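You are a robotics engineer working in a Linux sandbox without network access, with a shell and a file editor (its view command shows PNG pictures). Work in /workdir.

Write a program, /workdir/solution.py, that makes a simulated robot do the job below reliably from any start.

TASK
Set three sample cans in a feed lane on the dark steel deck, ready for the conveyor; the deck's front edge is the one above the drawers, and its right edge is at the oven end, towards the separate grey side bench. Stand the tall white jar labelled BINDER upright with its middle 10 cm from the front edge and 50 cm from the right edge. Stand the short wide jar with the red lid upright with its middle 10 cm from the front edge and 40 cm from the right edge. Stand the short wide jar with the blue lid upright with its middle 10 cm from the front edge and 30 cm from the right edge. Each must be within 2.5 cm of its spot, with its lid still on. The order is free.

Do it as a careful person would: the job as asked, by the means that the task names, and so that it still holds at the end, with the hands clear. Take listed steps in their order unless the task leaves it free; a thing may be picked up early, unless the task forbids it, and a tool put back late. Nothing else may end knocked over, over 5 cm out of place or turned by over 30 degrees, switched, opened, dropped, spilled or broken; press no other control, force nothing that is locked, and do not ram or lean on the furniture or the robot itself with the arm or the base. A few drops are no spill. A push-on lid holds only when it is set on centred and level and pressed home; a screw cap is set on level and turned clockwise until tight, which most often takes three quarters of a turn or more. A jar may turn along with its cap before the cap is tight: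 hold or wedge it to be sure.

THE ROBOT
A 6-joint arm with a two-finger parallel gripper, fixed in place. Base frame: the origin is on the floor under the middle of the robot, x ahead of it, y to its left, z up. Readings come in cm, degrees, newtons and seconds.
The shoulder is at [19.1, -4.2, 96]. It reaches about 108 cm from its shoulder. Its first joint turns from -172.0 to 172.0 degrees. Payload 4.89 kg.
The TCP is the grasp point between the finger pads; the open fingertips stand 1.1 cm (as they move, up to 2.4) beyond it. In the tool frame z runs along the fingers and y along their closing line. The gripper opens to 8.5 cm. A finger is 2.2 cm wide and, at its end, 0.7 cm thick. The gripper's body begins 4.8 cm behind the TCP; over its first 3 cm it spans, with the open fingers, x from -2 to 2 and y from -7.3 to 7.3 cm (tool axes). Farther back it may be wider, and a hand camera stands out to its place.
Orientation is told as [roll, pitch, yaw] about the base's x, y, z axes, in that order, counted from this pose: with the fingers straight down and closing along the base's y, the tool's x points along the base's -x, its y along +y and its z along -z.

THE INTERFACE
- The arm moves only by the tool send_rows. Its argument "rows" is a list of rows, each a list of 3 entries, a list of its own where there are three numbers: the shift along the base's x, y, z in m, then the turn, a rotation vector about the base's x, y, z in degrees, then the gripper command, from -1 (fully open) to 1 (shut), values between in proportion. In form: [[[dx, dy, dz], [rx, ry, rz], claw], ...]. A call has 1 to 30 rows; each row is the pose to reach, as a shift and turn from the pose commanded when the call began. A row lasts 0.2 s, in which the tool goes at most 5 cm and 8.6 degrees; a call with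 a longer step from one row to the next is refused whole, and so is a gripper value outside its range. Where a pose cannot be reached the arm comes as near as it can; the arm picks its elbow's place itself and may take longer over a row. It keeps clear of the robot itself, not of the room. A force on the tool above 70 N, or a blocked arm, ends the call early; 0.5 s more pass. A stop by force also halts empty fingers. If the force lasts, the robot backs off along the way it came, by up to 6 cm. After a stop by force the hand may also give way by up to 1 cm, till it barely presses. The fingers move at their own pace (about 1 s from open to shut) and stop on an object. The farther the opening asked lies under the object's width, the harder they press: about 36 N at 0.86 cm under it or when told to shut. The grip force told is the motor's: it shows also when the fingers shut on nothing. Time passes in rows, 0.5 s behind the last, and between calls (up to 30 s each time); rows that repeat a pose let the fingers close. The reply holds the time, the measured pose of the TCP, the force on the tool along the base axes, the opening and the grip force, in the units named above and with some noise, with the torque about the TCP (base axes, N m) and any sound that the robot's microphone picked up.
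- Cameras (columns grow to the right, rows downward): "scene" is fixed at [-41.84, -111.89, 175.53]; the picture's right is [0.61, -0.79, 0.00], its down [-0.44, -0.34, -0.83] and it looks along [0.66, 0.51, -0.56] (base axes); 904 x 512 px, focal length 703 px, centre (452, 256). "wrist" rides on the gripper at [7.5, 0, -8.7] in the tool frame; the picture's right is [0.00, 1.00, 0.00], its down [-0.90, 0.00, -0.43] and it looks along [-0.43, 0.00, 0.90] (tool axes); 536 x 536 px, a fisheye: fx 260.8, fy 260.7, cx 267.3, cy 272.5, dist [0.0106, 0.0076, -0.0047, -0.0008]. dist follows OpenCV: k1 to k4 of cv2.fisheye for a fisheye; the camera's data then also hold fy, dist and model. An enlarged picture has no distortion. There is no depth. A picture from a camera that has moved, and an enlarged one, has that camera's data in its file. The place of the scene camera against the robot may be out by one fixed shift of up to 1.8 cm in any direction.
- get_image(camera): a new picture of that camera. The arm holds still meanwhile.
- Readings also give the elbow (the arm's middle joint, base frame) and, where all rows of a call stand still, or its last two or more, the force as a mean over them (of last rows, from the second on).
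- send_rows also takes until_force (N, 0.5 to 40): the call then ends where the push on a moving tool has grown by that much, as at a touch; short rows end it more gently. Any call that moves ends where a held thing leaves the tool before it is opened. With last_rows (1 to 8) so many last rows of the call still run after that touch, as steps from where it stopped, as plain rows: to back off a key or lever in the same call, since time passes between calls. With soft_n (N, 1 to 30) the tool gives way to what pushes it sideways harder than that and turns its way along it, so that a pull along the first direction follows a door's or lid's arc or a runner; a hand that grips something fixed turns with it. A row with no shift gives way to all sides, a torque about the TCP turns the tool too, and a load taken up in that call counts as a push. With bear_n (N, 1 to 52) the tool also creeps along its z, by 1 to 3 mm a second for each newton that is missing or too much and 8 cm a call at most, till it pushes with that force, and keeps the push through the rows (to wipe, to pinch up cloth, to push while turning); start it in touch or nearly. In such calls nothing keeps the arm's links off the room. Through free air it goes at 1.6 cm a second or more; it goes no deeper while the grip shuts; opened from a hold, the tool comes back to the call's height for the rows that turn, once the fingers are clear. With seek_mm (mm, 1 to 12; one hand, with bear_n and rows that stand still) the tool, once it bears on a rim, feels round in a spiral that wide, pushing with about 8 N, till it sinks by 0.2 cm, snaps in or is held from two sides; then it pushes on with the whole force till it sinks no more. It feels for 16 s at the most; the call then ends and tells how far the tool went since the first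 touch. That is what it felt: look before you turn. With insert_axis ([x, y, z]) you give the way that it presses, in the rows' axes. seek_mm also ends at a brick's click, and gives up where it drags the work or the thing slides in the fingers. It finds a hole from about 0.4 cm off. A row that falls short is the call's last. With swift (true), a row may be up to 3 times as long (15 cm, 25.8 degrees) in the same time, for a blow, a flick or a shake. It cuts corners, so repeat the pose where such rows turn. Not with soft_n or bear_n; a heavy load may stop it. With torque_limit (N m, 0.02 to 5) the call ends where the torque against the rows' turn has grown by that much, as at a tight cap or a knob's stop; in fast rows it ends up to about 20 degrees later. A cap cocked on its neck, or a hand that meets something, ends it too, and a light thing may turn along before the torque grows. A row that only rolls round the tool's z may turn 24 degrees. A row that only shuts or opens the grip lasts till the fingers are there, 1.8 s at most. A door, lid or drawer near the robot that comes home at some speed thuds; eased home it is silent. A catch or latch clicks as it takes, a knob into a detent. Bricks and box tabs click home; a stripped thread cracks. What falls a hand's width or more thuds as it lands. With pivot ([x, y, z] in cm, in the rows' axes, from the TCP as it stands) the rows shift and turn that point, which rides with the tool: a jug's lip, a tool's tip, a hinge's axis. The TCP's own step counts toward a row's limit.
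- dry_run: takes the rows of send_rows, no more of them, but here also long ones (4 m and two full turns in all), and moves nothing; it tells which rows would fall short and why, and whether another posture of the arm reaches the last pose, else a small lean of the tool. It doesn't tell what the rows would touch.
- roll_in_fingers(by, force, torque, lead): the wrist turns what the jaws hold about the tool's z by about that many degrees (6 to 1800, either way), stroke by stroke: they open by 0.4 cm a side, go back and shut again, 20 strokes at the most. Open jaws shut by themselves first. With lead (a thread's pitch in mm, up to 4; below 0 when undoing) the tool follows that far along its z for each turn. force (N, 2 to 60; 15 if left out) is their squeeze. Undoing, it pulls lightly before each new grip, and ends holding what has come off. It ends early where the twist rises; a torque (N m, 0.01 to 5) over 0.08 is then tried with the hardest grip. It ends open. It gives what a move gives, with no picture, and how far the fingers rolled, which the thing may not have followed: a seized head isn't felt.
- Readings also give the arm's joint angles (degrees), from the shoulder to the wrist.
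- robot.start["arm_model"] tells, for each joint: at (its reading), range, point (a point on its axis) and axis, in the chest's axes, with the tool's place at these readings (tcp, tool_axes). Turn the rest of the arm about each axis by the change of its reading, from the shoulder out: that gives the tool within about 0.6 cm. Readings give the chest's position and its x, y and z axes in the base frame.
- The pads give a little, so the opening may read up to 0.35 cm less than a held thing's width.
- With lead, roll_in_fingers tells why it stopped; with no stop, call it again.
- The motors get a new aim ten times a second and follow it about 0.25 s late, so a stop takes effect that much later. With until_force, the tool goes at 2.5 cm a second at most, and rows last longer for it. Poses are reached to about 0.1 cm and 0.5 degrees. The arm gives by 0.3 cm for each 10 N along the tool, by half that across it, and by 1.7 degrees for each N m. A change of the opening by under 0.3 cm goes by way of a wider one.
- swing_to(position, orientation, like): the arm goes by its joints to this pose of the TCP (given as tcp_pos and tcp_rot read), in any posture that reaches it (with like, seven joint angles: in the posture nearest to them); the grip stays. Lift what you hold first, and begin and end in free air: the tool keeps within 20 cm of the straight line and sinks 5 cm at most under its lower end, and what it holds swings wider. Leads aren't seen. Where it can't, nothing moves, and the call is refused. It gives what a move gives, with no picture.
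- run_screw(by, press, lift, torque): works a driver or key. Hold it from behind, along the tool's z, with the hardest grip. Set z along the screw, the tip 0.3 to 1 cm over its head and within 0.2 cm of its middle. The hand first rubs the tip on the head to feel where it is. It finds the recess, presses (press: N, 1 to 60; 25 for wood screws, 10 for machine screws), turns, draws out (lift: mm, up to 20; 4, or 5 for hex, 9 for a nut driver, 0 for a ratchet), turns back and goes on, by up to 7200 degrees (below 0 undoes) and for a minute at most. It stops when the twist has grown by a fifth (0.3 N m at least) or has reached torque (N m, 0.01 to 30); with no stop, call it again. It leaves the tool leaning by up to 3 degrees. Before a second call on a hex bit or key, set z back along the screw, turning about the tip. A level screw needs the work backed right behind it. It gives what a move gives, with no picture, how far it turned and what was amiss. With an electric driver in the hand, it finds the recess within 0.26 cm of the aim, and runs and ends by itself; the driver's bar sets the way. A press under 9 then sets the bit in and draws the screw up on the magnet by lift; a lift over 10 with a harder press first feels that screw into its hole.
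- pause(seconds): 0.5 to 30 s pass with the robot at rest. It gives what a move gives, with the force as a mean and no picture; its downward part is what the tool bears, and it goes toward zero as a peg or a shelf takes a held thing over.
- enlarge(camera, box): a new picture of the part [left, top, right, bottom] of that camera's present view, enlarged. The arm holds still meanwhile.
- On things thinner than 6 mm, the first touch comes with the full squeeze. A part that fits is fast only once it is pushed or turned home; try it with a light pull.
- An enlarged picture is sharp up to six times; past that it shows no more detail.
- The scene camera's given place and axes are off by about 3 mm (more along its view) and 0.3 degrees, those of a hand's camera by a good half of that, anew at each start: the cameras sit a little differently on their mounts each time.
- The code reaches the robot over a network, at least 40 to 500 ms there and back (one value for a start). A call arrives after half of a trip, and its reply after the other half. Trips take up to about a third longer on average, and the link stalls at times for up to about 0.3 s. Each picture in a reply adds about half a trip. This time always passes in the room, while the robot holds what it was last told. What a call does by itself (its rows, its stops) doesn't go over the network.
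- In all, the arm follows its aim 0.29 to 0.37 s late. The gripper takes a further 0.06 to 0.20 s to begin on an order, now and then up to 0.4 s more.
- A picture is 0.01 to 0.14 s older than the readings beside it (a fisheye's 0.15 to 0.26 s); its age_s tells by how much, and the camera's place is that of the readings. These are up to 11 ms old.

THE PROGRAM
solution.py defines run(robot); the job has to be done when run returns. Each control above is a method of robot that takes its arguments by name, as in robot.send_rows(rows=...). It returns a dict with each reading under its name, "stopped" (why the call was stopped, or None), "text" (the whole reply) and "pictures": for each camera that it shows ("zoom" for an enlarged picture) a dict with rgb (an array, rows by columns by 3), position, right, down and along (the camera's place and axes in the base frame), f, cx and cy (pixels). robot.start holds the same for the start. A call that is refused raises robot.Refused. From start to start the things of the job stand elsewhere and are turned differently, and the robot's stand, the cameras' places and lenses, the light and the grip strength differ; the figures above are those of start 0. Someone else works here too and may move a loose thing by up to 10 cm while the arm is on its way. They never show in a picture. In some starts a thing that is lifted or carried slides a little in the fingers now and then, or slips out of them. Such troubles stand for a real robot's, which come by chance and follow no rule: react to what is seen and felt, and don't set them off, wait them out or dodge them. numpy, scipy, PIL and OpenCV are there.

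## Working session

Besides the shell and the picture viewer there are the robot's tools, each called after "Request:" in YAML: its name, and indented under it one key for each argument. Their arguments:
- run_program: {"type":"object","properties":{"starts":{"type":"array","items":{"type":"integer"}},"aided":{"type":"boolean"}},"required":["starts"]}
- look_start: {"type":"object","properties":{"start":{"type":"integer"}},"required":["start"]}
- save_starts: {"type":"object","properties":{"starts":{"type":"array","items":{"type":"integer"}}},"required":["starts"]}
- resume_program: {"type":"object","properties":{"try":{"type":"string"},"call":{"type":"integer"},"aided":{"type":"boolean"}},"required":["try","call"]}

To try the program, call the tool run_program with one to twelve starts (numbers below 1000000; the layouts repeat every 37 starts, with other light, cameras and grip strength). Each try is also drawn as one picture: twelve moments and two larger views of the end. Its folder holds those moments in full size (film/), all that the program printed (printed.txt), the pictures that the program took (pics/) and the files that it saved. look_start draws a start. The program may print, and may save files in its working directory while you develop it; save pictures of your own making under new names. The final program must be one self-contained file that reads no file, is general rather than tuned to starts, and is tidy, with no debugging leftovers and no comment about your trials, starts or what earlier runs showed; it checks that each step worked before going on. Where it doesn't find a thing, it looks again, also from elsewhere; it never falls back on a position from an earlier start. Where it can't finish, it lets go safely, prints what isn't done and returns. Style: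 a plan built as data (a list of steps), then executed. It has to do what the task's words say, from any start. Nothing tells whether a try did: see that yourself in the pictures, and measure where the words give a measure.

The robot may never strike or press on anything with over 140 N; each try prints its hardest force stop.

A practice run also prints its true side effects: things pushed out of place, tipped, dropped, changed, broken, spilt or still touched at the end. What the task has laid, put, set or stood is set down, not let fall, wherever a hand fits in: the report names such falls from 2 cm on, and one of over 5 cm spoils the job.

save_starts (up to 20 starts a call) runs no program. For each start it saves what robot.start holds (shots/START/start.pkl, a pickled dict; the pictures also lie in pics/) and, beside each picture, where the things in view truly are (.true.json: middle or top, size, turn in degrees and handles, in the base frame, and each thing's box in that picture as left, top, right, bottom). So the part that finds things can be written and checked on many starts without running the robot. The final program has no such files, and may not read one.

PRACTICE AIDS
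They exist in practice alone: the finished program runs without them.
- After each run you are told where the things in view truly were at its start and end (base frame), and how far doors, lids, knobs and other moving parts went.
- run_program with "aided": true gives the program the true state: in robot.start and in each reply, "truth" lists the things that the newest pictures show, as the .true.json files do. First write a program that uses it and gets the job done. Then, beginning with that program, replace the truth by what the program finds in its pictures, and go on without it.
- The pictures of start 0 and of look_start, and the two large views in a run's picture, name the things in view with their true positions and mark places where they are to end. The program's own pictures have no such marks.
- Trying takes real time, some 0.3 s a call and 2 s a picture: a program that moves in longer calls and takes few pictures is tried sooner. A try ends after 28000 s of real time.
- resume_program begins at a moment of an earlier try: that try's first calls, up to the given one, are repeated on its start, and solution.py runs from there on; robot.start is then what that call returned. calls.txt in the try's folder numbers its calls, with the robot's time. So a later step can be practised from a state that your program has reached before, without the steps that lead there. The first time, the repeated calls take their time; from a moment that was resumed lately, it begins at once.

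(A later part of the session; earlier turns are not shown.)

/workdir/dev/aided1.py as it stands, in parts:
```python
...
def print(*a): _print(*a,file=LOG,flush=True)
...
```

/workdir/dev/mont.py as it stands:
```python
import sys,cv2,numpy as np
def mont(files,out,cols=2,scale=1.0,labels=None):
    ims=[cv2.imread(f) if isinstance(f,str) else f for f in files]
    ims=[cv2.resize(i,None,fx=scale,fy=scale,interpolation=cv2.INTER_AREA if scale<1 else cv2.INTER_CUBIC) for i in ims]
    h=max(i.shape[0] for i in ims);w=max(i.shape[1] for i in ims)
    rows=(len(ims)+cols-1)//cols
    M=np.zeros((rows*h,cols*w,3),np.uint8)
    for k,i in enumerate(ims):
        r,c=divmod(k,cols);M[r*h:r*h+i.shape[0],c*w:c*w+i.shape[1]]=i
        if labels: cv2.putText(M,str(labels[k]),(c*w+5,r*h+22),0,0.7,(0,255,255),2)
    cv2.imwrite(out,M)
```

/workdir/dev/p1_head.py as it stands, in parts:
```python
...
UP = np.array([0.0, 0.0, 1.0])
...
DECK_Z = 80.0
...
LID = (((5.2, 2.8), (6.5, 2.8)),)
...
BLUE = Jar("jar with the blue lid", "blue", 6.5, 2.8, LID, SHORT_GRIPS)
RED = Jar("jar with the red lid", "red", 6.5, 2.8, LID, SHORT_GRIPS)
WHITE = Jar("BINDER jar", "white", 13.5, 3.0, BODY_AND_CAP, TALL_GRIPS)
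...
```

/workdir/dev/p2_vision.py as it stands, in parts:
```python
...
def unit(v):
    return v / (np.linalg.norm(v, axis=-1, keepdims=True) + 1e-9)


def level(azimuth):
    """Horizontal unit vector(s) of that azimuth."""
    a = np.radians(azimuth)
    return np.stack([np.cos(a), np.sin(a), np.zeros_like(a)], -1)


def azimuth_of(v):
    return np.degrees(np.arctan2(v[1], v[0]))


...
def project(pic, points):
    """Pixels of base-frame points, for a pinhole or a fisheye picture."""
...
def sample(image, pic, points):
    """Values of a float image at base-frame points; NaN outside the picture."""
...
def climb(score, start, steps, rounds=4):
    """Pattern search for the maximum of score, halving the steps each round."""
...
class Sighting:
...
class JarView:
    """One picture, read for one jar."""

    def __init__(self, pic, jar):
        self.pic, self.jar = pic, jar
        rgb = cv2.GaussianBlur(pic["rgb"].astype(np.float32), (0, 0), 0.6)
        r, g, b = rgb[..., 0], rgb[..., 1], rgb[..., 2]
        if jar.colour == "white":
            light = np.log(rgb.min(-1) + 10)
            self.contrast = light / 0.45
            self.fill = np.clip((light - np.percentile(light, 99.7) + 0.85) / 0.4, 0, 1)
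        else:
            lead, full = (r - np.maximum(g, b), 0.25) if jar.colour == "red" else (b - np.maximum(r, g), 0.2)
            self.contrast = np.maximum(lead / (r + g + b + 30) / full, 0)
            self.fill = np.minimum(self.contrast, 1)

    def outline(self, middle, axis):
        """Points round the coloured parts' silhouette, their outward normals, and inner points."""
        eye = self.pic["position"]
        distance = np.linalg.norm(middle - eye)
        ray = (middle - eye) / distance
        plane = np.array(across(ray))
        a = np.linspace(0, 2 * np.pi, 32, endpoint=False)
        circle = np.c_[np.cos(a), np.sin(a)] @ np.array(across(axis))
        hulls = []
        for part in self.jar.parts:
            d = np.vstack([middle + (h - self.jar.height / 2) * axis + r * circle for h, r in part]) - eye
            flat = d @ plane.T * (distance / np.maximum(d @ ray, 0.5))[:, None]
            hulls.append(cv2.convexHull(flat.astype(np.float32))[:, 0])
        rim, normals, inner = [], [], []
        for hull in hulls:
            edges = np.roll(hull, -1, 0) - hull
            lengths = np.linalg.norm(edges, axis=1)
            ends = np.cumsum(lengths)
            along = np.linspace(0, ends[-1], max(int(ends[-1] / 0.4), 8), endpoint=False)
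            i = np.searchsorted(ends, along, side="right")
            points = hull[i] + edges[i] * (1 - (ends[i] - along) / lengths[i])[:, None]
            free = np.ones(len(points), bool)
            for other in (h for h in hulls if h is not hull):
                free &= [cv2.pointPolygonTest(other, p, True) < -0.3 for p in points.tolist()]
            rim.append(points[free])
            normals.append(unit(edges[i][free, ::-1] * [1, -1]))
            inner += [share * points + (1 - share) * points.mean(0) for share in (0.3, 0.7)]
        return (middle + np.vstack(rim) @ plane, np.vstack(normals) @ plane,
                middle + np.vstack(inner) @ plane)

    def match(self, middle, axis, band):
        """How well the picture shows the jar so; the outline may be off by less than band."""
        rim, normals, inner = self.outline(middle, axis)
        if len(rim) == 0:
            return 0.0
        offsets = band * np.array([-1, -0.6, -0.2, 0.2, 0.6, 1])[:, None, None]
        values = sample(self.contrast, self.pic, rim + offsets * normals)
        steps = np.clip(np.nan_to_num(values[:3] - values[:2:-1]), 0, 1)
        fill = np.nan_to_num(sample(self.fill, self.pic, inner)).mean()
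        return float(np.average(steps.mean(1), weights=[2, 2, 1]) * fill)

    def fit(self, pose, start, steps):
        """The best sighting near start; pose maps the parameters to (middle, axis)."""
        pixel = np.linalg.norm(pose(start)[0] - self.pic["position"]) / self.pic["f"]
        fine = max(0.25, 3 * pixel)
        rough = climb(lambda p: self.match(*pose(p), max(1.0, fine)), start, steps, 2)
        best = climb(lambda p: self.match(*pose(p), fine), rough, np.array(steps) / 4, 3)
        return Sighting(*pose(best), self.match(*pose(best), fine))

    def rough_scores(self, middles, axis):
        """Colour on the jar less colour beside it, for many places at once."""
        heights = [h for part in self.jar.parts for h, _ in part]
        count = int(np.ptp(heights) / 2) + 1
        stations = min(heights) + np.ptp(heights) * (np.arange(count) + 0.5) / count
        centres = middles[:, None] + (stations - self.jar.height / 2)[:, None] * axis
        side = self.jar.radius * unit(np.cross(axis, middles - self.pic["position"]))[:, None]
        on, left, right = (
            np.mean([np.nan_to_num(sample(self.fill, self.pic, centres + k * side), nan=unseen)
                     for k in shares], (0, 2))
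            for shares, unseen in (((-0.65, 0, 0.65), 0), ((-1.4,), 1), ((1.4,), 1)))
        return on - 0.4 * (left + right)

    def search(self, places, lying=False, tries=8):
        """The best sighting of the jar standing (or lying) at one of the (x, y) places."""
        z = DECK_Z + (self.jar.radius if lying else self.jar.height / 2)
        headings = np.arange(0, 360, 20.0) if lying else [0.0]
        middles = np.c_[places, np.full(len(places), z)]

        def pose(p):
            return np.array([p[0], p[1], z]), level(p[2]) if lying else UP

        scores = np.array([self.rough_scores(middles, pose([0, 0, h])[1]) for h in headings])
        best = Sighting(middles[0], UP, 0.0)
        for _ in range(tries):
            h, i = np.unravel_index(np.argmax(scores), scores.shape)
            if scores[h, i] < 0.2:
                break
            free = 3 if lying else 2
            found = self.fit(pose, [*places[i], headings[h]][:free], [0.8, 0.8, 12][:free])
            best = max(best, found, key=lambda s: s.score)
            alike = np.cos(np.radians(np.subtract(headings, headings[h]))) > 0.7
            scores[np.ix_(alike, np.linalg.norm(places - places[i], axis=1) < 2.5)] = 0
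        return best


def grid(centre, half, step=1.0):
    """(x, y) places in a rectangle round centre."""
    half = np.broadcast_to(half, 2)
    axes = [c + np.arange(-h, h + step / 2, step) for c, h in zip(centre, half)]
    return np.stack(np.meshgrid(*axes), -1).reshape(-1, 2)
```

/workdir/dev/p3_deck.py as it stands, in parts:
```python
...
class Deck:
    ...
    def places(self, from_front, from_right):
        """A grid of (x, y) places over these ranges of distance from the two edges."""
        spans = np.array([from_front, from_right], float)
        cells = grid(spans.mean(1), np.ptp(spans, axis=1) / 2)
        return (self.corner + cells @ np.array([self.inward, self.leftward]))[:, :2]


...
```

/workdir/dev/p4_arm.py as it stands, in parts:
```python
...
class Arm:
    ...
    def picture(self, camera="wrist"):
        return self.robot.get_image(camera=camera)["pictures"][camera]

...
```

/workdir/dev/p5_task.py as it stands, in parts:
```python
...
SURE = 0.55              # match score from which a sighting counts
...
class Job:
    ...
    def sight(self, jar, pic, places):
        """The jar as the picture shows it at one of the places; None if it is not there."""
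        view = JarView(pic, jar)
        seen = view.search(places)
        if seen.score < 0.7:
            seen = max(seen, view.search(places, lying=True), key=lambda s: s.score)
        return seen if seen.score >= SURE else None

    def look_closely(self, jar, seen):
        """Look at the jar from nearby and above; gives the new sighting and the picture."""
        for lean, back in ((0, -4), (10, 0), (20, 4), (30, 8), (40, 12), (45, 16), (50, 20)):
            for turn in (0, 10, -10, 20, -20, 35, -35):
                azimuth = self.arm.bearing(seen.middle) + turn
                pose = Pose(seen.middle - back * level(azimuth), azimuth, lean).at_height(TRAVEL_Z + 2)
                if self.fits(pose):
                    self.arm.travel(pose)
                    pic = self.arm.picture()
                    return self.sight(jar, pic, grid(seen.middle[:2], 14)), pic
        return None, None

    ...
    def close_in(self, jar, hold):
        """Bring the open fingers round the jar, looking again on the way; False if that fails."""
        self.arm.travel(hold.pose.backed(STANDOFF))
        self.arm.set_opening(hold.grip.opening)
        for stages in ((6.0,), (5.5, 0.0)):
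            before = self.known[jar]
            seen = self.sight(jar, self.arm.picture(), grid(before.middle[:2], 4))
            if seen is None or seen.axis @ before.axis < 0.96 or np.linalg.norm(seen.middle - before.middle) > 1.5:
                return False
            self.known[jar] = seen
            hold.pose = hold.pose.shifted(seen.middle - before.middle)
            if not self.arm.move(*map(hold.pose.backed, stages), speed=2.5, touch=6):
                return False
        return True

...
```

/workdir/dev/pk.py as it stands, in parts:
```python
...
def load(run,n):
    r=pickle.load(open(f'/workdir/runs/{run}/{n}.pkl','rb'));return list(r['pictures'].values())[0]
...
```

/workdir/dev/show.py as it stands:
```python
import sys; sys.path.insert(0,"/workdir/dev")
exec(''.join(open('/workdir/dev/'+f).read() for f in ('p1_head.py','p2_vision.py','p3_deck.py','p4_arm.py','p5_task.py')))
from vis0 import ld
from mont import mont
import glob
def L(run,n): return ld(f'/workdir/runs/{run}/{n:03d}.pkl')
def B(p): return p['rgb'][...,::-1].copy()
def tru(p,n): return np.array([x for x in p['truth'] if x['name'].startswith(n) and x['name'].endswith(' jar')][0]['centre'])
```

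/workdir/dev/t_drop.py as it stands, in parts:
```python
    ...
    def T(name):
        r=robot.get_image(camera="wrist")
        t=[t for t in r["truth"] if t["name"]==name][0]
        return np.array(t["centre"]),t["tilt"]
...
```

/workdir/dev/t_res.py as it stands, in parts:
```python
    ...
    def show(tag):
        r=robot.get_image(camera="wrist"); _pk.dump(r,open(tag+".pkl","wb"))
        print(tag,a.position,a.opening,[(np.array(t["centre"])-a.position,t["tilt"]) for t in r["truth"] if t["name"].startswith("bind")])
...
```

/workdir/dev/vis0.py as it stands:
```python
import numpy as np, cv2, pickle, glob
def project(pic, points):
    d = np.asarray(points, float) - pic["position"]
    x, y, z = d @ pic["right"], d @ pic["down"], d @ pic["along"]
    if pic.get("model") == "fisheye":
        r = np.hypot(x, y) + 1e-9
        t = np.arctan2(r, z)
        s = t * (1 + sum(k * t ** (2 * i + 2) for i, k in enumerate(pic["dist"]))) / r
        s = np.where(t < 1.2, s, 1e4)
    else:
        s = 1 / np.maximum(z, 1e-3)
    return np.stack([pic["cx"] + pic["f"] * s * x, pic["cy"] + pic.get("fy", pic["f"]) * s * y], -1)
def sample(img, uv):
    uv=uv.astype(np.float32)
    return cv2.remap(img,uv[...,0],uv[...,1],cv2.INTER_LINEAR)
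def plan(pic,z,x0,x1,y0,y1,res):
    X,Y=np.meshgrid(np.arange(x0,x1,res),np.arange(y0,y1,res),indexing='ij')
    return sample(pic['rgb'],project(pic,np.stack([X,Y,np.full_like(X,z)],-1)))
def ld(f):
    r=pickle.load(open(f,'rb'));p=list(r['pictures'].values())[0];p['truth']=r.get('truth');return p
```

View /workdir/dev/m0.png

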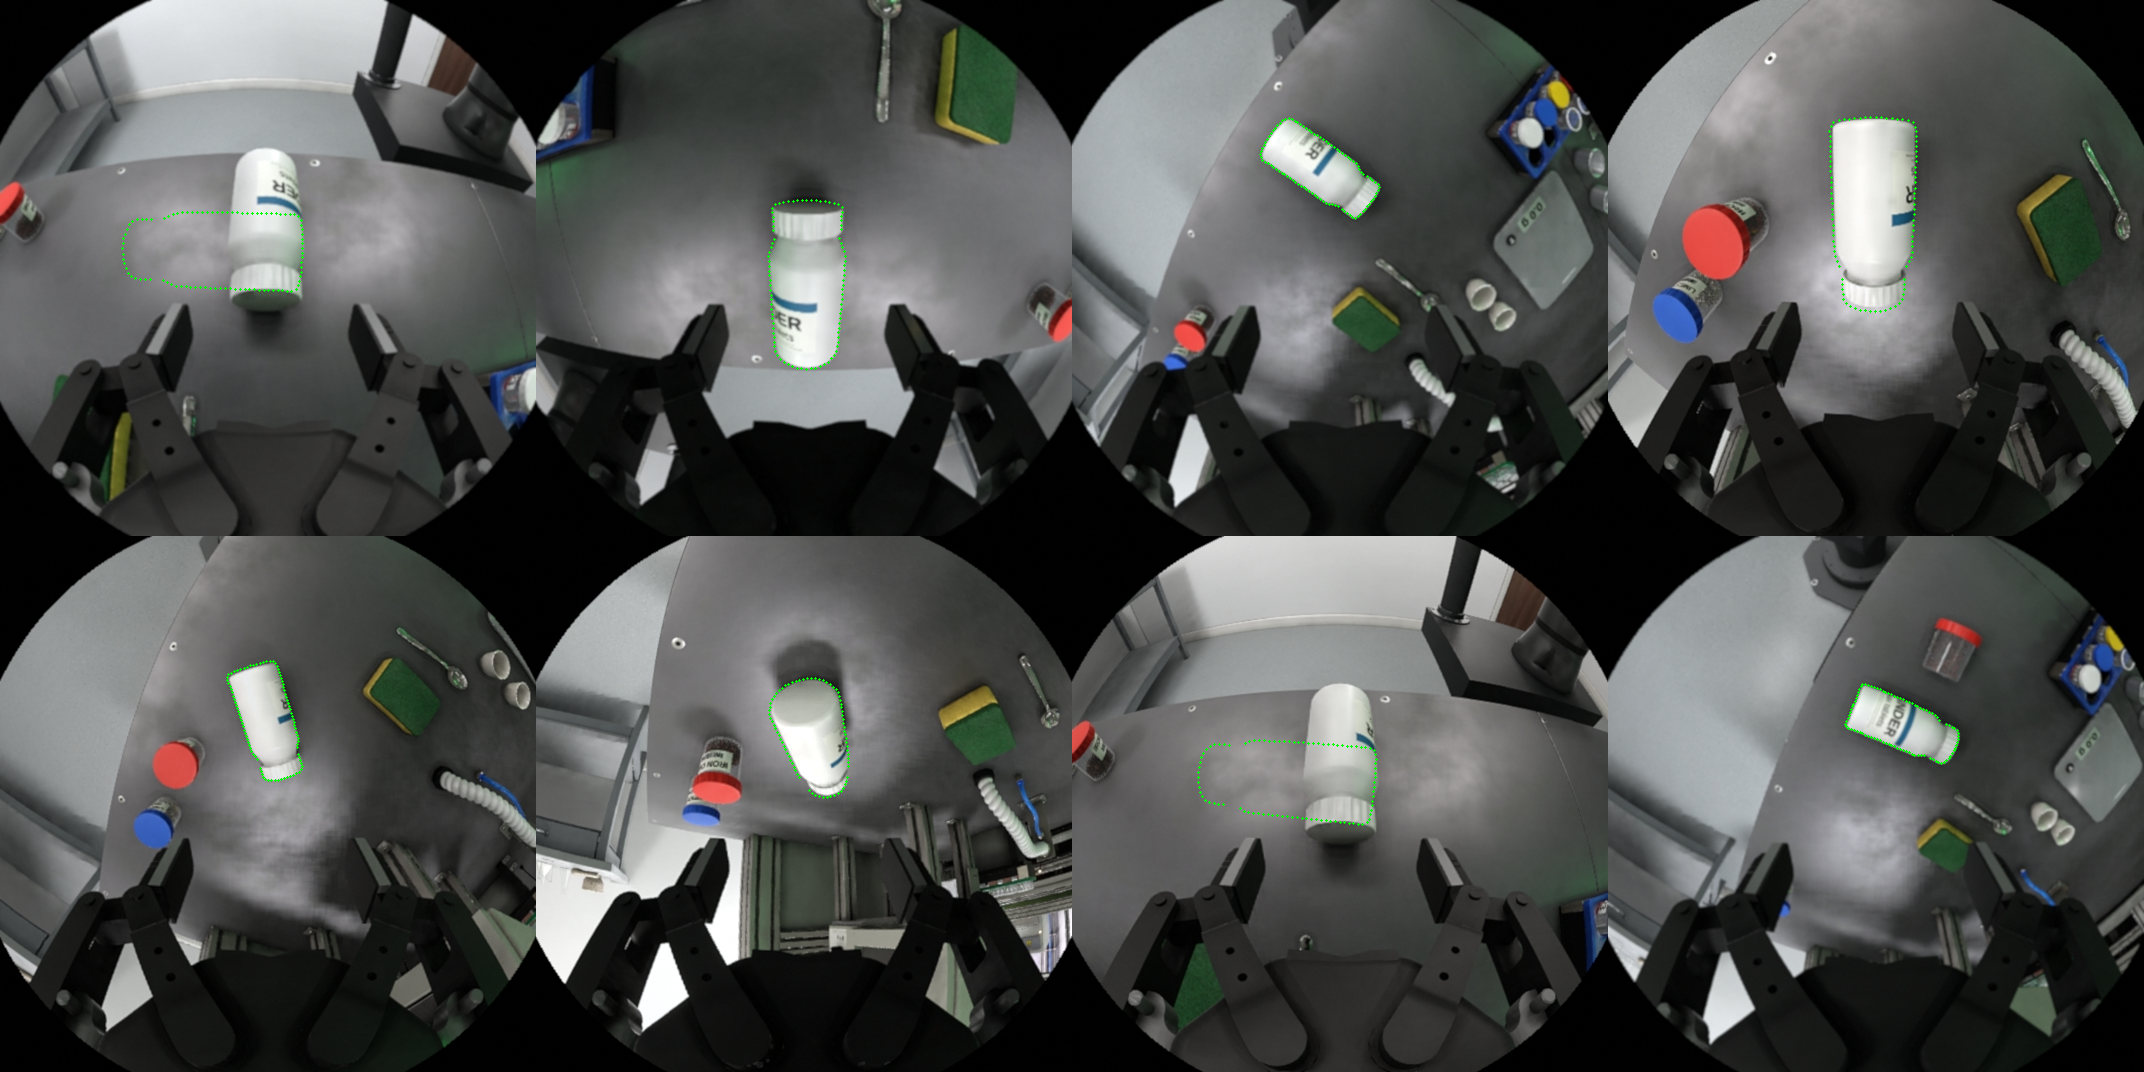

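```bash
cd /workdir/dev; cp p2_vision.py p2_old.py; cp p5_task.py p5_old.py; python3 - <<'E'
s=open('p2_vision.py').read()
a=s.index("    def fit(self, pose, start, steps):"); b=s.index("    def rough_scores")
s=s[:a]+'''    def fit(self, middle, axis):
        """The best sighting near this guess; a lying jar may also be turned."""
        lying = axis[2] < 0.5
        free = 3 if lying else 2
        start, steps = [*middle[:2], azimuth_of(axis)][:free], np.array([0.8, 0.8, 12])[:free]

        def pose(p):
            return np.array([p[0], p[1], middle[2]]), level(p[2]) if lying else UP

        pixel = np.linalg.norm(middle - self.pic["position"]) / self.pic["f"]
        fine = max(0.25, 3 * pixel)
        rough = climb(lambda p: self.match(*pose(p), max(1.0, fine)), start, steps, 2)
        best = climb(lambda p: self.match(*pose(p), fine), rough, steps / 4, 3)
        return Sighting(*pose(best), self.match(*pose(best), fine))

'''+s[b:]
a=s.index("    def search(self"); b=s.index("def grid(")
s=s[:a]+'''    def search(self, places, lying=False, tries=8):
        """The best sighting of the jar standing (or lying) at one of the (x, y) places."""
        z = DECK_Z + (self.jar.radius if lying else self.jar.height / 2)
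        axes = level(np.arange(0, 360, 20.0)) if lying else np.array([UP])
        middles = np.c_[places, np.full(len(places), z)]
        scores = np.array([self.rough_scores(middles, axis) for axis in axes])
        best = Sighting(middles[0], UP, 0.0)
        for _ in range(tries):
            a, i = np.unravel_index(np.argmax(scores), scores.shape)
            if scores[a, i] < 0.2:
                break
            best = max(best, self.fit(middles[i], axes[a]), key=lambda s: s.score)
            scores[np.ix_(axes @ axes[a] > 0.7, np.linalg.norm(places - places[i], axis=1) < 2.5)] = 0
        return self.body_behind_lid(best) if lying and self.jar.parts is LID else best

    def body_behind_lid(self, seen):
        """A lid on edge looks alike either way round: the clear body lies on the side with more detail."""
        light = cv2.GaussianBlur(np.log(self.pic["rgb"].astype(np.float32).mean(-1) + 10), (0, 0), 1)
        detail = np.hypot(*np.gradient(light))
        lid = np.mean([h for h, _ in LID[0]]) - self.jar.height / 2
        flipped = Sighting(seen.middle + 2 * lid * seen.axis, -seen.axis, seen.score)

        def detail_on_body(guess):
            points = guess.middle + grid((-1.2, 0), (2, 2.4), 0.2) @ np.array([guess.axis, np.cross(UP, guess.axis)])
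            return np.nan_to_num(sample(detail, self.pic, points)).mean()

        return max(seen, flipped, key=detail_on_body)


'''+s[b:]
open('p2_vision.py','w').write(s)
E
cat > t_l2.py <<'E'
exec(open('/workdir/dev/show.py').read())
import re,ast,random
np.set_printoptions(precision=2,suppress=True)
random.seed(1)
# close-in pictures: those after a choose_hold line
res={}
for d in sorted(glob.glob('/workdir/runs/01[37]_*')):
    run=d.split('/')[-1]; lines=open(d+'/log.txt').read().split('\n')
    for i,l in enumerate(lines):
        m=re.match(r'\s+choose_hold (\w+)',l)
        if not m: continue
        jar={'white':WHITE,'blue':BLUE,'red':RED}[m[1]]
        prev=lines[i-1]; ax=np.array(ast.literal_eval(re.search(r'axis=array\((\[.*?\])\)',prev)[1]))
        ns=[]
        for l2 in lines[i+1:i+9]:
            if 'pick' in l2: break
            if 'get_image' in l2: ns.append(int(l2.split()[0]))
        for n in ns:
            p=L(run,n); t=tru(p,{'white':'bind','blue':'lime','red':'iron'}[m[1]])
            v=JarView(p,jar); mid=np.r_[t[:2]+0.3,80+(jar.height/2 if ax[2]>.5 else jar.radius)]
            s=v.fit(mid,ax); e=np.linalg.norm((s.middle-t)[:2])
            bad=[]
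            for k in range(6):
                off=level(random.uniform(0,360))*random.uniform(2,10); f=v.fit(mid+off,ax)
                if np.linalg.norm(f.middle-mid-off)<1.5 and f.axis@ax>.96 and np.linalg.norm((f.middle-t)[:2])>1: bad.append(f.score)
            res.setdefault((m[1],ax[2]>.5),[]).append((s.score,e,max(bad,default=0),run,n))
for k,v in res.items():
    print(k,len(v),'present',np.sort([x[0] for x in v])[:8],'err',np.sort([x[1] for x in v])[-4:],'absent',np.sort([x[2] for x in v])[-6:])
print([x for x in res[('white',False)] if x[0]<.6])
E
time python3 t_l2.py
```

```text
Traceback (most recent call last):
  File "/workdir/dev/t_l2.py", line 19, in <module>
    p=L(run,n); t=tru(p,{'white':'bind','blue':'lime','red':'iron'}[m[1]])
                  ~~~^^^^^^^^^^^^^^^^^^^^^^^^^^^^^^^^^^^^^^^^^^^^^^^^^^^^^
  File "<string>", line 8, in tru
TypeError: 'NoneType' object is not iterable

real	0m0.977s
user	0m1.018s
sys	0m0.088s
```

```bash
cd /workdir/dev; sed -i "s/01\[37\]_\*/01[0167]_*/" t_l2.py; time python3 t_l2.py
```

```text
('blue', np.True_) 50 present [0.85 0.85 0.86 0.86 0.86 0.87 0.87 0.87] err [0.3  0.3  0.43 0.43] absent [0. 0. 0. 0. 0. 0.]
('red', np.True_) 46 present [0.86 0.88 0.89 0.89 0.9  0.9  0.9  0.9 ] err [0.32 0.4  0.43 0.45] absent [0.   0.   0.   0.   0.   0.01]
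('white', np.True_) 53 present [0.19 0.58 0.58 0.59 0.65 0.68 0.69 0.69] err [0.4  0.4  1.04 3.72] absent [0.3  0.31 0.35 0.37 0.44 0.44]
('white', np.False_) 26 present [0.34 0.35 0.46 0.54 0.56 0.57 0.6  0.62] err [0.34 0.35 0.65 1.32] absent [0.19 0.23 0.24 0.38 0.45 0.45]
[(0.5442118894965239, np.float64(0.2236067977499726), 0.07220954373509159, '017_start200005', 90), (0.5976506110376274, np.float64(0.3354101966249653), 0.18920901525973477, '017_start200005', 104), (0.3483329435329154, np.float64(0.6499999999999915), 0, '017_start200005', 116), (0.5649806382000169, np.float64(0.14142135623731153), 0.2294587101751171, '017_start200012', 92), (0.5741470837009629, np.float64(0.07071067811863566), 0.14110048238321476, '017_start200012', 94), (0.33859284441682913, np.float64(1.3238202294873684), 0.07444773299638606, '017_start200012', 106), (0.45872875943491775, np.float64(0.3500000000000085), 0.18261373449283413, '017_start200012', 140)]
real	3m2.669s
user	2m57.170s
sys	0m0.569s
```

```bash
cd /workdir/dev; nproc; cat > t_l3.py <<'E'
exec(open('/workdir/dev/show.py').read())
import re,ast,random,pickle
from multiprocessing import Pool
np.set_printoptions(precision=2,suppress=True)
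items=[]
for d in sorted(glob.glob('/workdir/runs/01[0167]_*')):
    run=d.split('/')[-1]; lines=open(d+'/log.txt').read().split('\n')
    for i,l in enumerate(lines):
        if re.match(r'\s+sight white',l) and 'get_image' in lines[i-1] and 'wrist' in lines[i-1] and "'bind'" in lines[i-1]:
            items.append((run,int(lines[i-1].split()[0])))
def f(a):
    p=L(*a); T=[x for x in p['truth'] if x['name']=='binder jar'][0]; t=np.array(T['centre'])
    if T['tilt']<5 and abs(t[2]-86.7)>0.4: return None
    v=JarView(p,WHITE)
    if T['tilt']<5: s=v.fit(np.r_[t[:2],86.75],UP)
    else: s=v.fit(np.r_[t[:2],83],level(-46.) if t[1]<-60 and '200005' in a[0] else level(-63.) if t[1]<-60 else level(0.))
    return a,s.middle,s.axis,s.score,t
if __name__=='__main__':
    with Pool(4) as P: R=[r for r in P.map(f,items) if r]
    pickle.dump(R,open('white_set.pk','wb'))
    R=[r for r in R if r[2][2]>.5]; R.sort(key=lambda r:r[3]); ims=[]
    print(len(R))
    for a,m,ax,sc,t in R[:8]:
        print(a,round(sc,2),m-t); p=L(*a); im=B(p)
        for q in project(p,JarView(p,WHITE).outline(m,ax)[0])[::2]: cv2.circle(im,tuple(q.astype(int).tolist()),0,(0,0,255),-1)
        ims.append(im)
    mont(ims,'/workdir/dev/m0.png',cols=4,scale=0.9)
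E
time python3 t_l3.py
```

```text
2
127
('011_start1008', 53) 0.58 [-0.1   0.15  0.15]
('011_start1010', 53) 0.59 [0.05 0.   0.15]
('010_start40', 63) 0.64 [ 0.   -0.3   0.15]
('016_start200005', 48) 0.65 [0.   0.   0.15]
('011_start1011', 79) 0.67 [-0.25 -0.1   0.15]
('011_start1021', 63) 0.67 [-0.4  -0.05  0.15]
('016_start200005', 58) 0.68 [-0.25  0.05  0.15]
('017_start200005', 53) 0.68 [0.05 0.   0.15]
real	0m15.083s
user	0m27.580s
sys	0m1.253s
```

View /workdir/dev/m0.png

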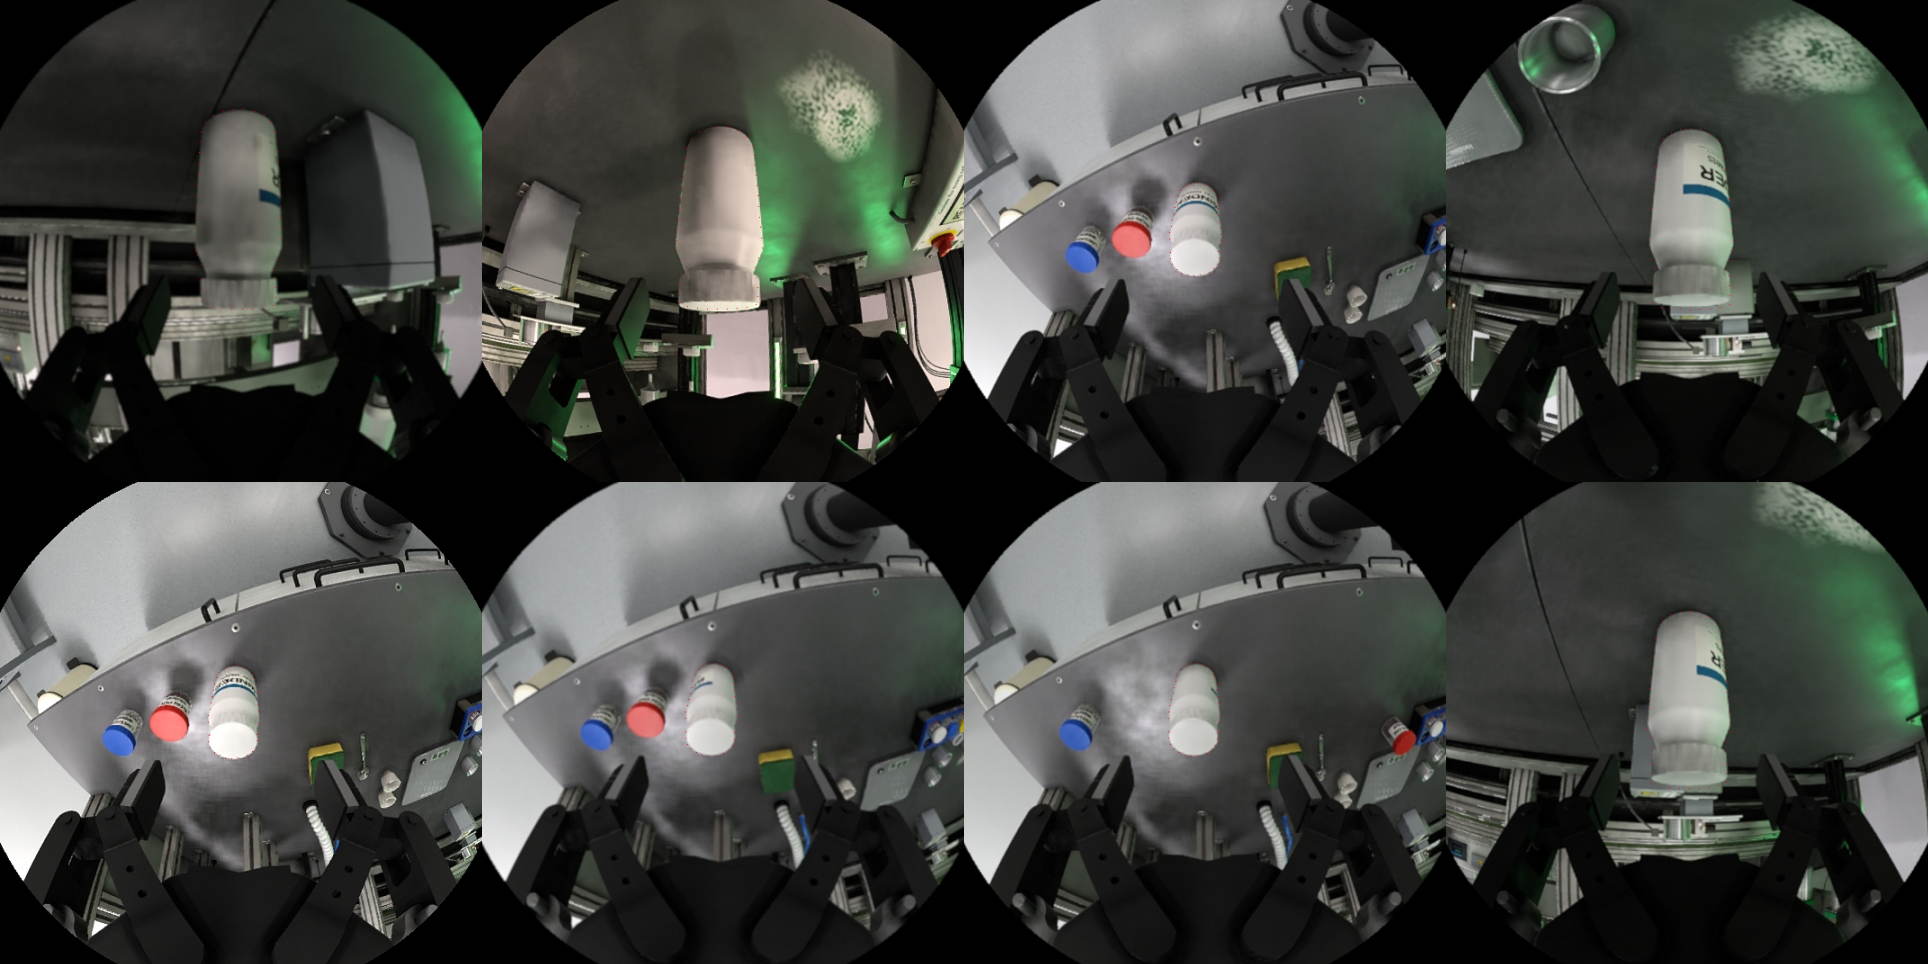

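```bash
cd /workdir/dev; cat > t_l4.py <<'E'
import os; os.environ['OMP_NUM_THREADS']='1'; os.environ['OPENBLAS_NUM_THREADS']='1'
exec(open('/workdir/dev/show.py').read())
import random,pickle
from multiprocessing import Pool
cv2.setNumThreads(1)
np.set_printoptions(precision=2,suppress=True,linewidth=200)
R=pickle.load(open('white_set.pk','rb')); R.sort(key=lambda r:r[3])
random.seed(0); R=R[:24]+random.sample(R[24:],12)
VAR=[(0.45,0.85),(0.3,1.1),(0.2,1.1),(0.2,1.35)]
def f(r):
    a,m,ax,sc,t=r; p=L(*a); v=JarView(p,WHITE); out=[]
    light=v.contrast*0.45
    st=[x for x in p["truth"] if x["name"].startswith("front deck")]
    for c,o in VAR:
        rnd=random.Random(1)
        v.contrast=light/c; v.fill=np.clip((light-np.percentile(light,99.7)+o)/0.4,0,1)
        mid=np.r_[t[:2]+0.3,m[2]]; s=v.fit(mid,ax); bad=[0]
        for k in range(5):
            off=level(rnd.uniform(0,360))*rnd.uniform(2,8); g=v.fit(mid+off,ax)
            if np.linalg.norm(g.middle-mid-off)<1.5 and g.axis@ax>.96 and np.linalg.norm((g.middle-t)[:2])>1: bad.append(g.score)
        pl=grid((78,-25),(54,80)); pl=pl[np.linalg.norm(pl-t[:2],axis=1)>12]
        g=v.search(pl,tries=5); far=g.score if np.linalg.norm((g.middle-t)[:2])>10 else 0
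        out.append((s.score,np.linalg.norm((s.middle-t)[:2]),max(bad),far))
    return out
with Pool(2) as P: O=np.array(P.map(f,R))
up=np.array([r[2][2]>.5 for r in R])
for i,vv in enumerate(VAR):
    print(vv,'upright',np.sort(O[up,i,0])[:5],'lying',np.sort(O[~up,i,0])[:5],'err',np.sort(O[:,i,1])[-3:],'near',np.sort(O[:,i,2])[-4:],'far',np.sort(O[:,i,3])[-4:])
E
time python3 t_l4.py
```

```text
(0.45, 0.85) upright [0.58 0.59 0.64 0.65 0.7 ] lying [0. 0. 0. 0. 0.] err [0.56 0.65 1.37] near [0.25 0.26 0.28 0.44] far [0.52 0.57 0.61 0.69]
(0.3, 1.1) upright [0.74 0.76 0.77 0.8  0.83] lying [0. 0. 0. 0. 0.] err [0.65 0.99 1.32] near [0.31 0.34 0.35 0.58] far [0.7  0.75 0.78 0.81]
(0.2, 1.1) upright [0.77 0.78 0.83 0.84 0.9 ] lying [0. 0. 0. 0. 0.] err [0.93 0.99 1.32] near [0.42 0.43 0.5  0.66] far [0.76 0.79 0.83 0.84]
(0.2, 1.35) upright [0.78 0.8  0.85 0.91 0.91] lying [0. 0. 0. 0. 0.] err [0.42 0.55 0.58] near [0.42 0.43 0.51 0.66] far [0.76 0.79 0.87 0.87]
real	2m15.757s
user	4m3.943s
sys	0m5.070s
```

```bash
cd /workdir/dev; cat > t_l5.py <<'E'
import os; os.environ['OMP_NUM_THREADS']='1'; os.environ['OPENBLAS_NUM_THREADS']='1'
exec(open('/workdir/dev/show.py').read())
import random,pickle
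from multiprocessing import Pool
cv2.setNumThreads(1)
np.set_printoptions(precision=2,suppress=True,linewidth=200)
R=pickle.load(open('white_set.pk','rb'))
def f(r):
    a,m,ax,sc,t=r; p=L(*a); v=JarView(p,WHITE)
    import re
    c=np.array(eval(re.search(r'corner=array\((\[.*?\])\)',open(f'/workdir/runs/{a[0]}/log.txt').read())[1]))
    pl=Deck(c,level(0.)).places((2,112),(4,165)); pl=pl[np.linalg.norm(pl-t[:2],axis=1)>12]
    g=v.search(pl,tries=5)
    return a,g.middle,g.score if np.linalg.norm((g.middle-t)[:2])>10 else 0,sc,(g.middle-c)[:2]
with Pool(2) as P: O=P.map(f,R)
O.sort(key=lambda o:-o[2]); ims=[]
for a,m,sc,s0,uv in O[:8]:
    print(a,round(sc,2),'true',round(s0,2),uv); p=L(*a); im=B(p)
    for q in project(p,JarView(p,WHITE).outline(m,UP)[0])[::2]: cv2.circle(im,tuple(q.astype(int).tolist()),1,(0,0,255),-1)
    ims.append(im)
mont(ims,'/workdir/dev/m0.png',cols=4,scale=0.8)
E
time python3 t_l5.py
```

```text
('011_start1008', 53) 0.69 true 0.58 [ 90.   125.85]
('017_start200012', 83) 0.62 true 0.0 [ 29.8 114.3]
('017_start200005', 83) 0.6 true 0.0 [ 30.3  114.55]
('017_start200012', 94) 0.58 true 0.58 [22.2  3.6]
('011_start1025', 63) 0.58 true 0.7 [ 86.7 115.7]
('017_start200012', 109) 0.57 true 0.88 [15.15 -1.45]
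('017_start200012', 123) 0.57 true 0.88 [20.4  -1.45]
('017_start200012', 103) 0.57 true 0.88 [20.  -1.9]
real	1m21.377s
user	2m30.707s
sys	0m6.344s
```

View /workdir/dev/m0.png

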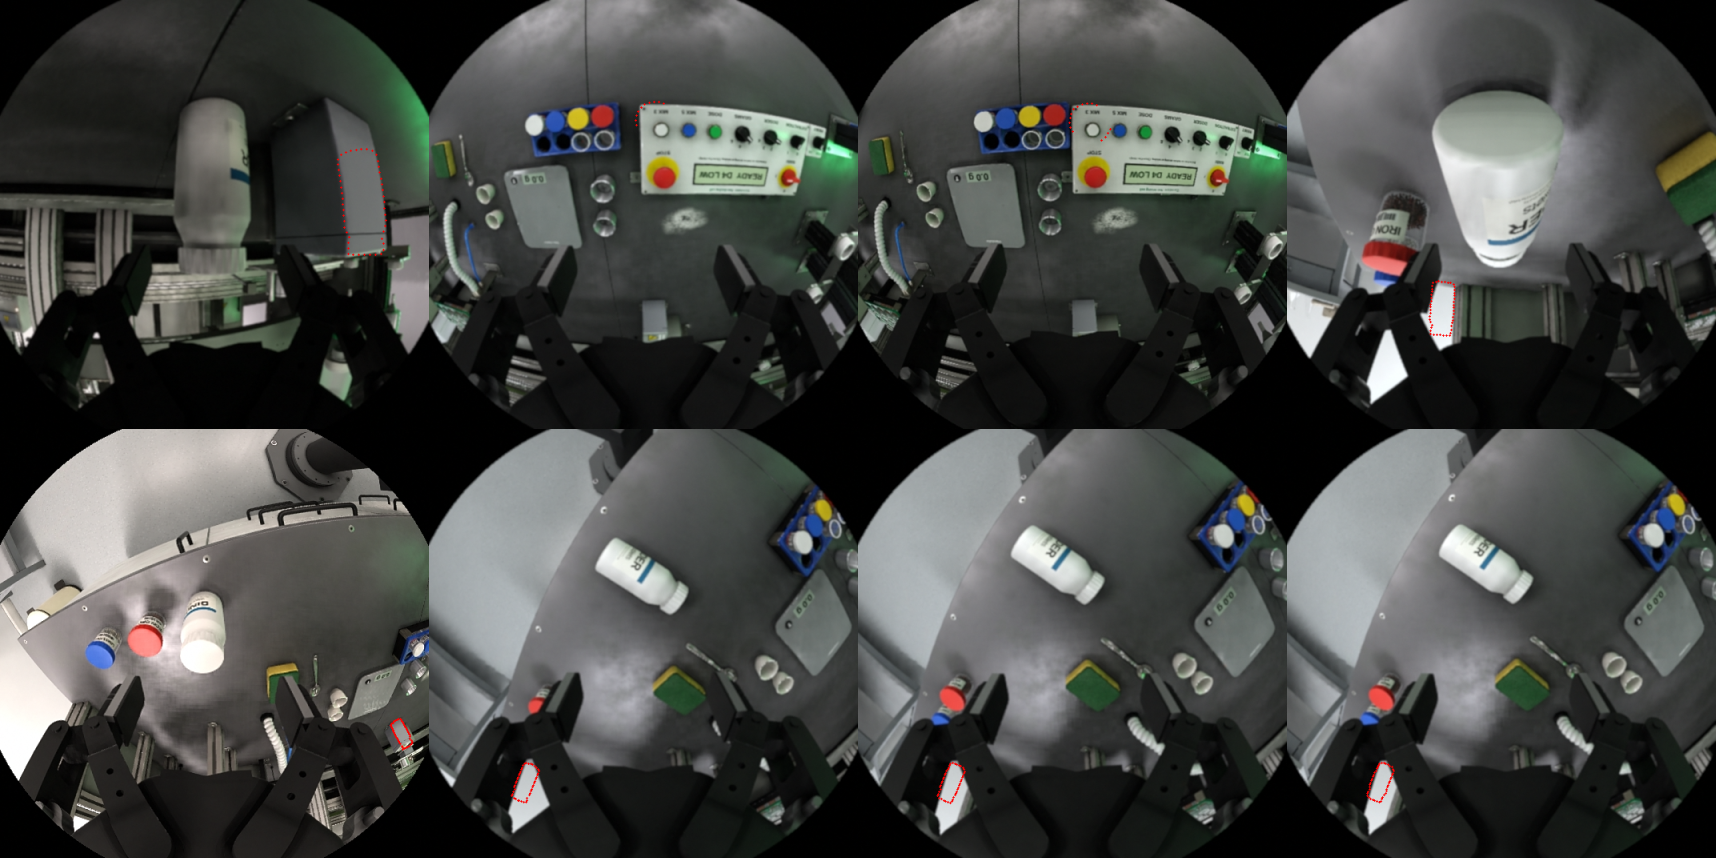

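```bash
cd /workdir/dev; python3 - <<'E'
s=open('p2_vision.py').read()
s=s.replace('''    """One picture, read for one jar."""

    def __init__(self, pic, jar):''','''    """One picture, read for one jar; if lenient, a white jar may be in shade or against glare."""

    def __init__(self, pic, jar, lenient=False):''')
s=s.replace('''            self.contrast = light / 0.45
            self.fill = np.clip((light - np.percentile(light, 99.7) + 0.85) / 0.4, 0, 1)''','''            full, shade = (0.25, 1.35) if lenient else (0.45, 0.85)
            self.contrast = light / full
            self.fill = np.clip((light - np.percentile(light, 99.7) + shade) / 0.4, 0, 1)''')
s=s.replace('''            free = np.ones(len(points), bool)
            for other in (h for h in hulls if h is not hull):
                free &= [cv2.pointPolygonTest(other, p, True) < -0.3 for p in points.tolist()]
            rim.append(points[free])
            normals.append(unit(edges[i][free, ::-1] * [1, -1]))
''','''            outward = unit(edges[i][:, ::-1] * [1, -1])
            free = np.ones(len(points), bool)
            for other in (h for h in hulls if h is not hull):
                free &= [cv2.pointPolygonTest(other, p, True) < -0.25 for p in (points + 0.4 * outward).tolist()]
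            rim.append(points[free])
            normals.append(outward[free])
''')
s=s.replace('''        if len(rim) == 0:
            return 0.0
''','')
open('p2_vision.py','w').write(s)
s=open('p5_task.py').read()
s=s.replace('''            before = self.known[jar]
            seen = self.sight(jar, self.arm.picture(), grid(before.middle[:2], 4))
            if seen is None or seen.axis @ before.axis < 0.96 or np.linalg.norm(seen.middle - before.middle) > 1.5:
                return False
            self.known[jar] = seen
''','''            before, seen = self.known[jar], self.sight_again(jar, self.arm.picture())
            if seen is None:
                return False
            self.known[jar] = seen
''')
s=s.replace('''    def look_closely(self''','''    def sight_again(self, jar, pic):
        """The jar as the picture shows it; None unless it is still where it was last seen."""
        before, view = self.known[jar], JarView(pic, jar, lenient=True)
        seen = max(view.fit(before.middle, before.axis),
                   view.search(grid(before.middle[:2], 6), lying=not before.upright, tries=3), key=lambda s: s.score)
        unmoved = seen.axis @ before.axis > 0.96 and np.linalg.norm(seen.middle - before.middle) < 1.5
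        return seen if unmoved and seen.score >= SURE else None

    def look_closely(self''')
open('p5_task.py','w').write(s)
E
cat > t_l2.py <<'E'
import os; os.environ['OMP_NUM_THREADS']='1'; os.environ['OPENBLAS_NUM_THREADS']='1'
exec(open('/workdir/dev/show.py').read())
import re,ast,random,types
from multiprocessing import Pool
cv2.setNumThreads(1)
np.set_printoptions(precision=2,suppress=True,linewidth=200)
items=[]
for d in sorted(glob.glob('/workdir/runs/01[0167]_*')):
    run=d.split('/')[-1]; lines=open(d+'/log.txt').read().split('\n')
    for i,l in enumerate(lines):
        m=re.match(r'\s+choose_hold (\w+)',l)
        if not m or m[1]!='white': continue
        ax=np.array(ast.literal_eval(re.search(r'axis=array\((\[.*?\])\)',lines[i-1])[1]))
        for l2 in lines[i+1:i+9]:
            if 'pick' in l2: break
            if 'get_image' in l2: items.append((run,int(l2.split()[0]),ax))
def f(a):
    run,n,ax=a; p=L(run,n); t=tru(p,'bind'); jar=WHITE; rnd=random.Random(n)
    mid=np.r_[t[:2]+0.3,80+(jar.height/2 if ax[2]>.5 else jar.radius)]
    J=types.SimpleNamespace(known={jar:Sighting(mid,ax,1)})
    s=Job.sight_again(J,jar,p); bad=[]
    for k in range(3):
        off=level(rnd.uniform(0,360))*rnd.uniform(2,10); J.known[jar]=Sighting(mid+off,ax,1); g=Job.sight_again(J,jar,p)
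        if g is not None and np.linalg.norm((g.middle-t)[:2])>1: bad.append((round(g.score,2),off))
    return run,n,ax[2]>.5,s.score if s else 0,np.linalg.norm((s.middle-t)[:2]) if s else 0,bad
with Pool(2) as P: O=P.map(f,items)
for up in (True,False):
    v=[o for o in O if o[2]==up]
    print(up,len(v),np.sort([o[3] for o in v])[:8],np.sort([o[4] for o in v])[-5:],[(o[0],o[1]) for o in v if o[3]==0],[(o[0],o[1],o[5]) for o in v if o[5]])
E
time python3 t_l2.py; python3 t_l5.py
```

```text
True 53 [0.   0.73 0.75 0.78 0.79 0.8  0.84 0.85] [0.32 0.34 0.4  0.4  0.51] [('017_start200005', 96)] []
False 26 [0.   0.   0.63 0.68 0.7  0.71 0.72 0.73] [0.25 0.25 0.3  0.32 0.38] [('017_start200005', 116), ('017_start200012', 106)] []
('011_start1008', 53) 0.71 true 0.58 [ 90.   125.85]
('017_start200012', 94) 0.58 true 0.58 [22.2  3.6]
('011_start1025', 63) 0.58 true 0.7 [ 86.7 115.7]
('017_start200012', 123) 0.57 true 0.88 [20.4  -1.45]
('017_start200012', 103) 0.57 true 0.88 [20.  -1.9]
('017_start200012', 171) 0.57 true 0.88 [20.4  -1.35]
('017_start200012', 137) 0.57 true 0.88 [20.45 -1.15]
('017_start200012', 157) 0.56 true 0.88 [20.25 -0.6 ]
real	2m28.384s
user	4m25.522s
sys	0m1.965s
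```

```bash
cd /workdir/dev; cat > t_l6.py <<'E'
exec(open('/workdir/dev/show.py').read())
np.set_printoptions(precision=2,suppress=True,linewidth=200)
for a in (('017_start200005', 116), ('017_start200012', 106)):
    p=L(*a); t=tru(p,'bind'); v=JarView(p,WHITE,True)
    print(t, v.fit(np.r_[t[:2]+.3,83],level(0.)), v.search(grid(t[:2],6),True,3))
    for dx in (-1,-.5,0,.5,1): print(dx,[round(v.match(np.r_[t[0]+dx,t[1]+dy,83],level(0.),0.25),2) for dy in (-.4,-.2,0,.2,.4)])
    im=cv2.resize(B(p),None,fx=2,fy=2)
    for q in project(p,v.outline(np.r_[t[:2],83],level(0.))[0]): cv2.circle(im,tuple((2*q+.5).astype(int).tolist()),1,(0,0,255),-1)
    cv2.imwrite(f'm{a[1]}.png',im[200:750,300:800])
mont(['m116.png','m106.png'],'m0.png')
E
python3 t_l6.py; rm m116.png m106.png
```

```text
[ 33.7 -40.6  82.9] Sighting(middle=array([ 33.1 , -40.65,  83.  ]), axis=array([1., 0., 0.]), score=0.5162921663343966) Sighting(middle=array([ 36.1 , -36.45,  83.  ]), axis=array([-0.03,  1.  ,  0.  ]), score=0.2639415115118027)
-1 [0.25, 0.39, 0.46, 0.29, 0.18]
-0.5 [0.27, 0.42, 0.49, 0.3, 0.2]
0 [0.25, 0.43, 0.5, 0.3, 0.18]
0.5 [0.2, 0.34, 0.41, 0.23, 0.1]
1 [0.13, 0.24, 0.28, 0.15, 0.06]
[ 34.  -40.9  82.9] Sighting(middle=array([ 32.75, -40.7 ,  83.  ]), axis=array([1.  , 0.03, 0.  ]), score=0.49553535489431505) Sighting(middle=array([ 37. , -36.4,  83. ]), axis=array([ 0.03, -1.  ,  0.  ]), score=0.23464431762695312)
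-1 [0.21, 0.2, 0.3, 0.44, 0.4]
-0.5 [0.2, 0.2, 0.31, 0.46, 0.42]
0 [0.23, 0.25, 0.38, 0.52, 0.46]
0.5 [0.13, 0.14, 0.24, 0.34, 0.31]
1 [0.11, 0.11, 0.17, 0.25, 0.23]
```

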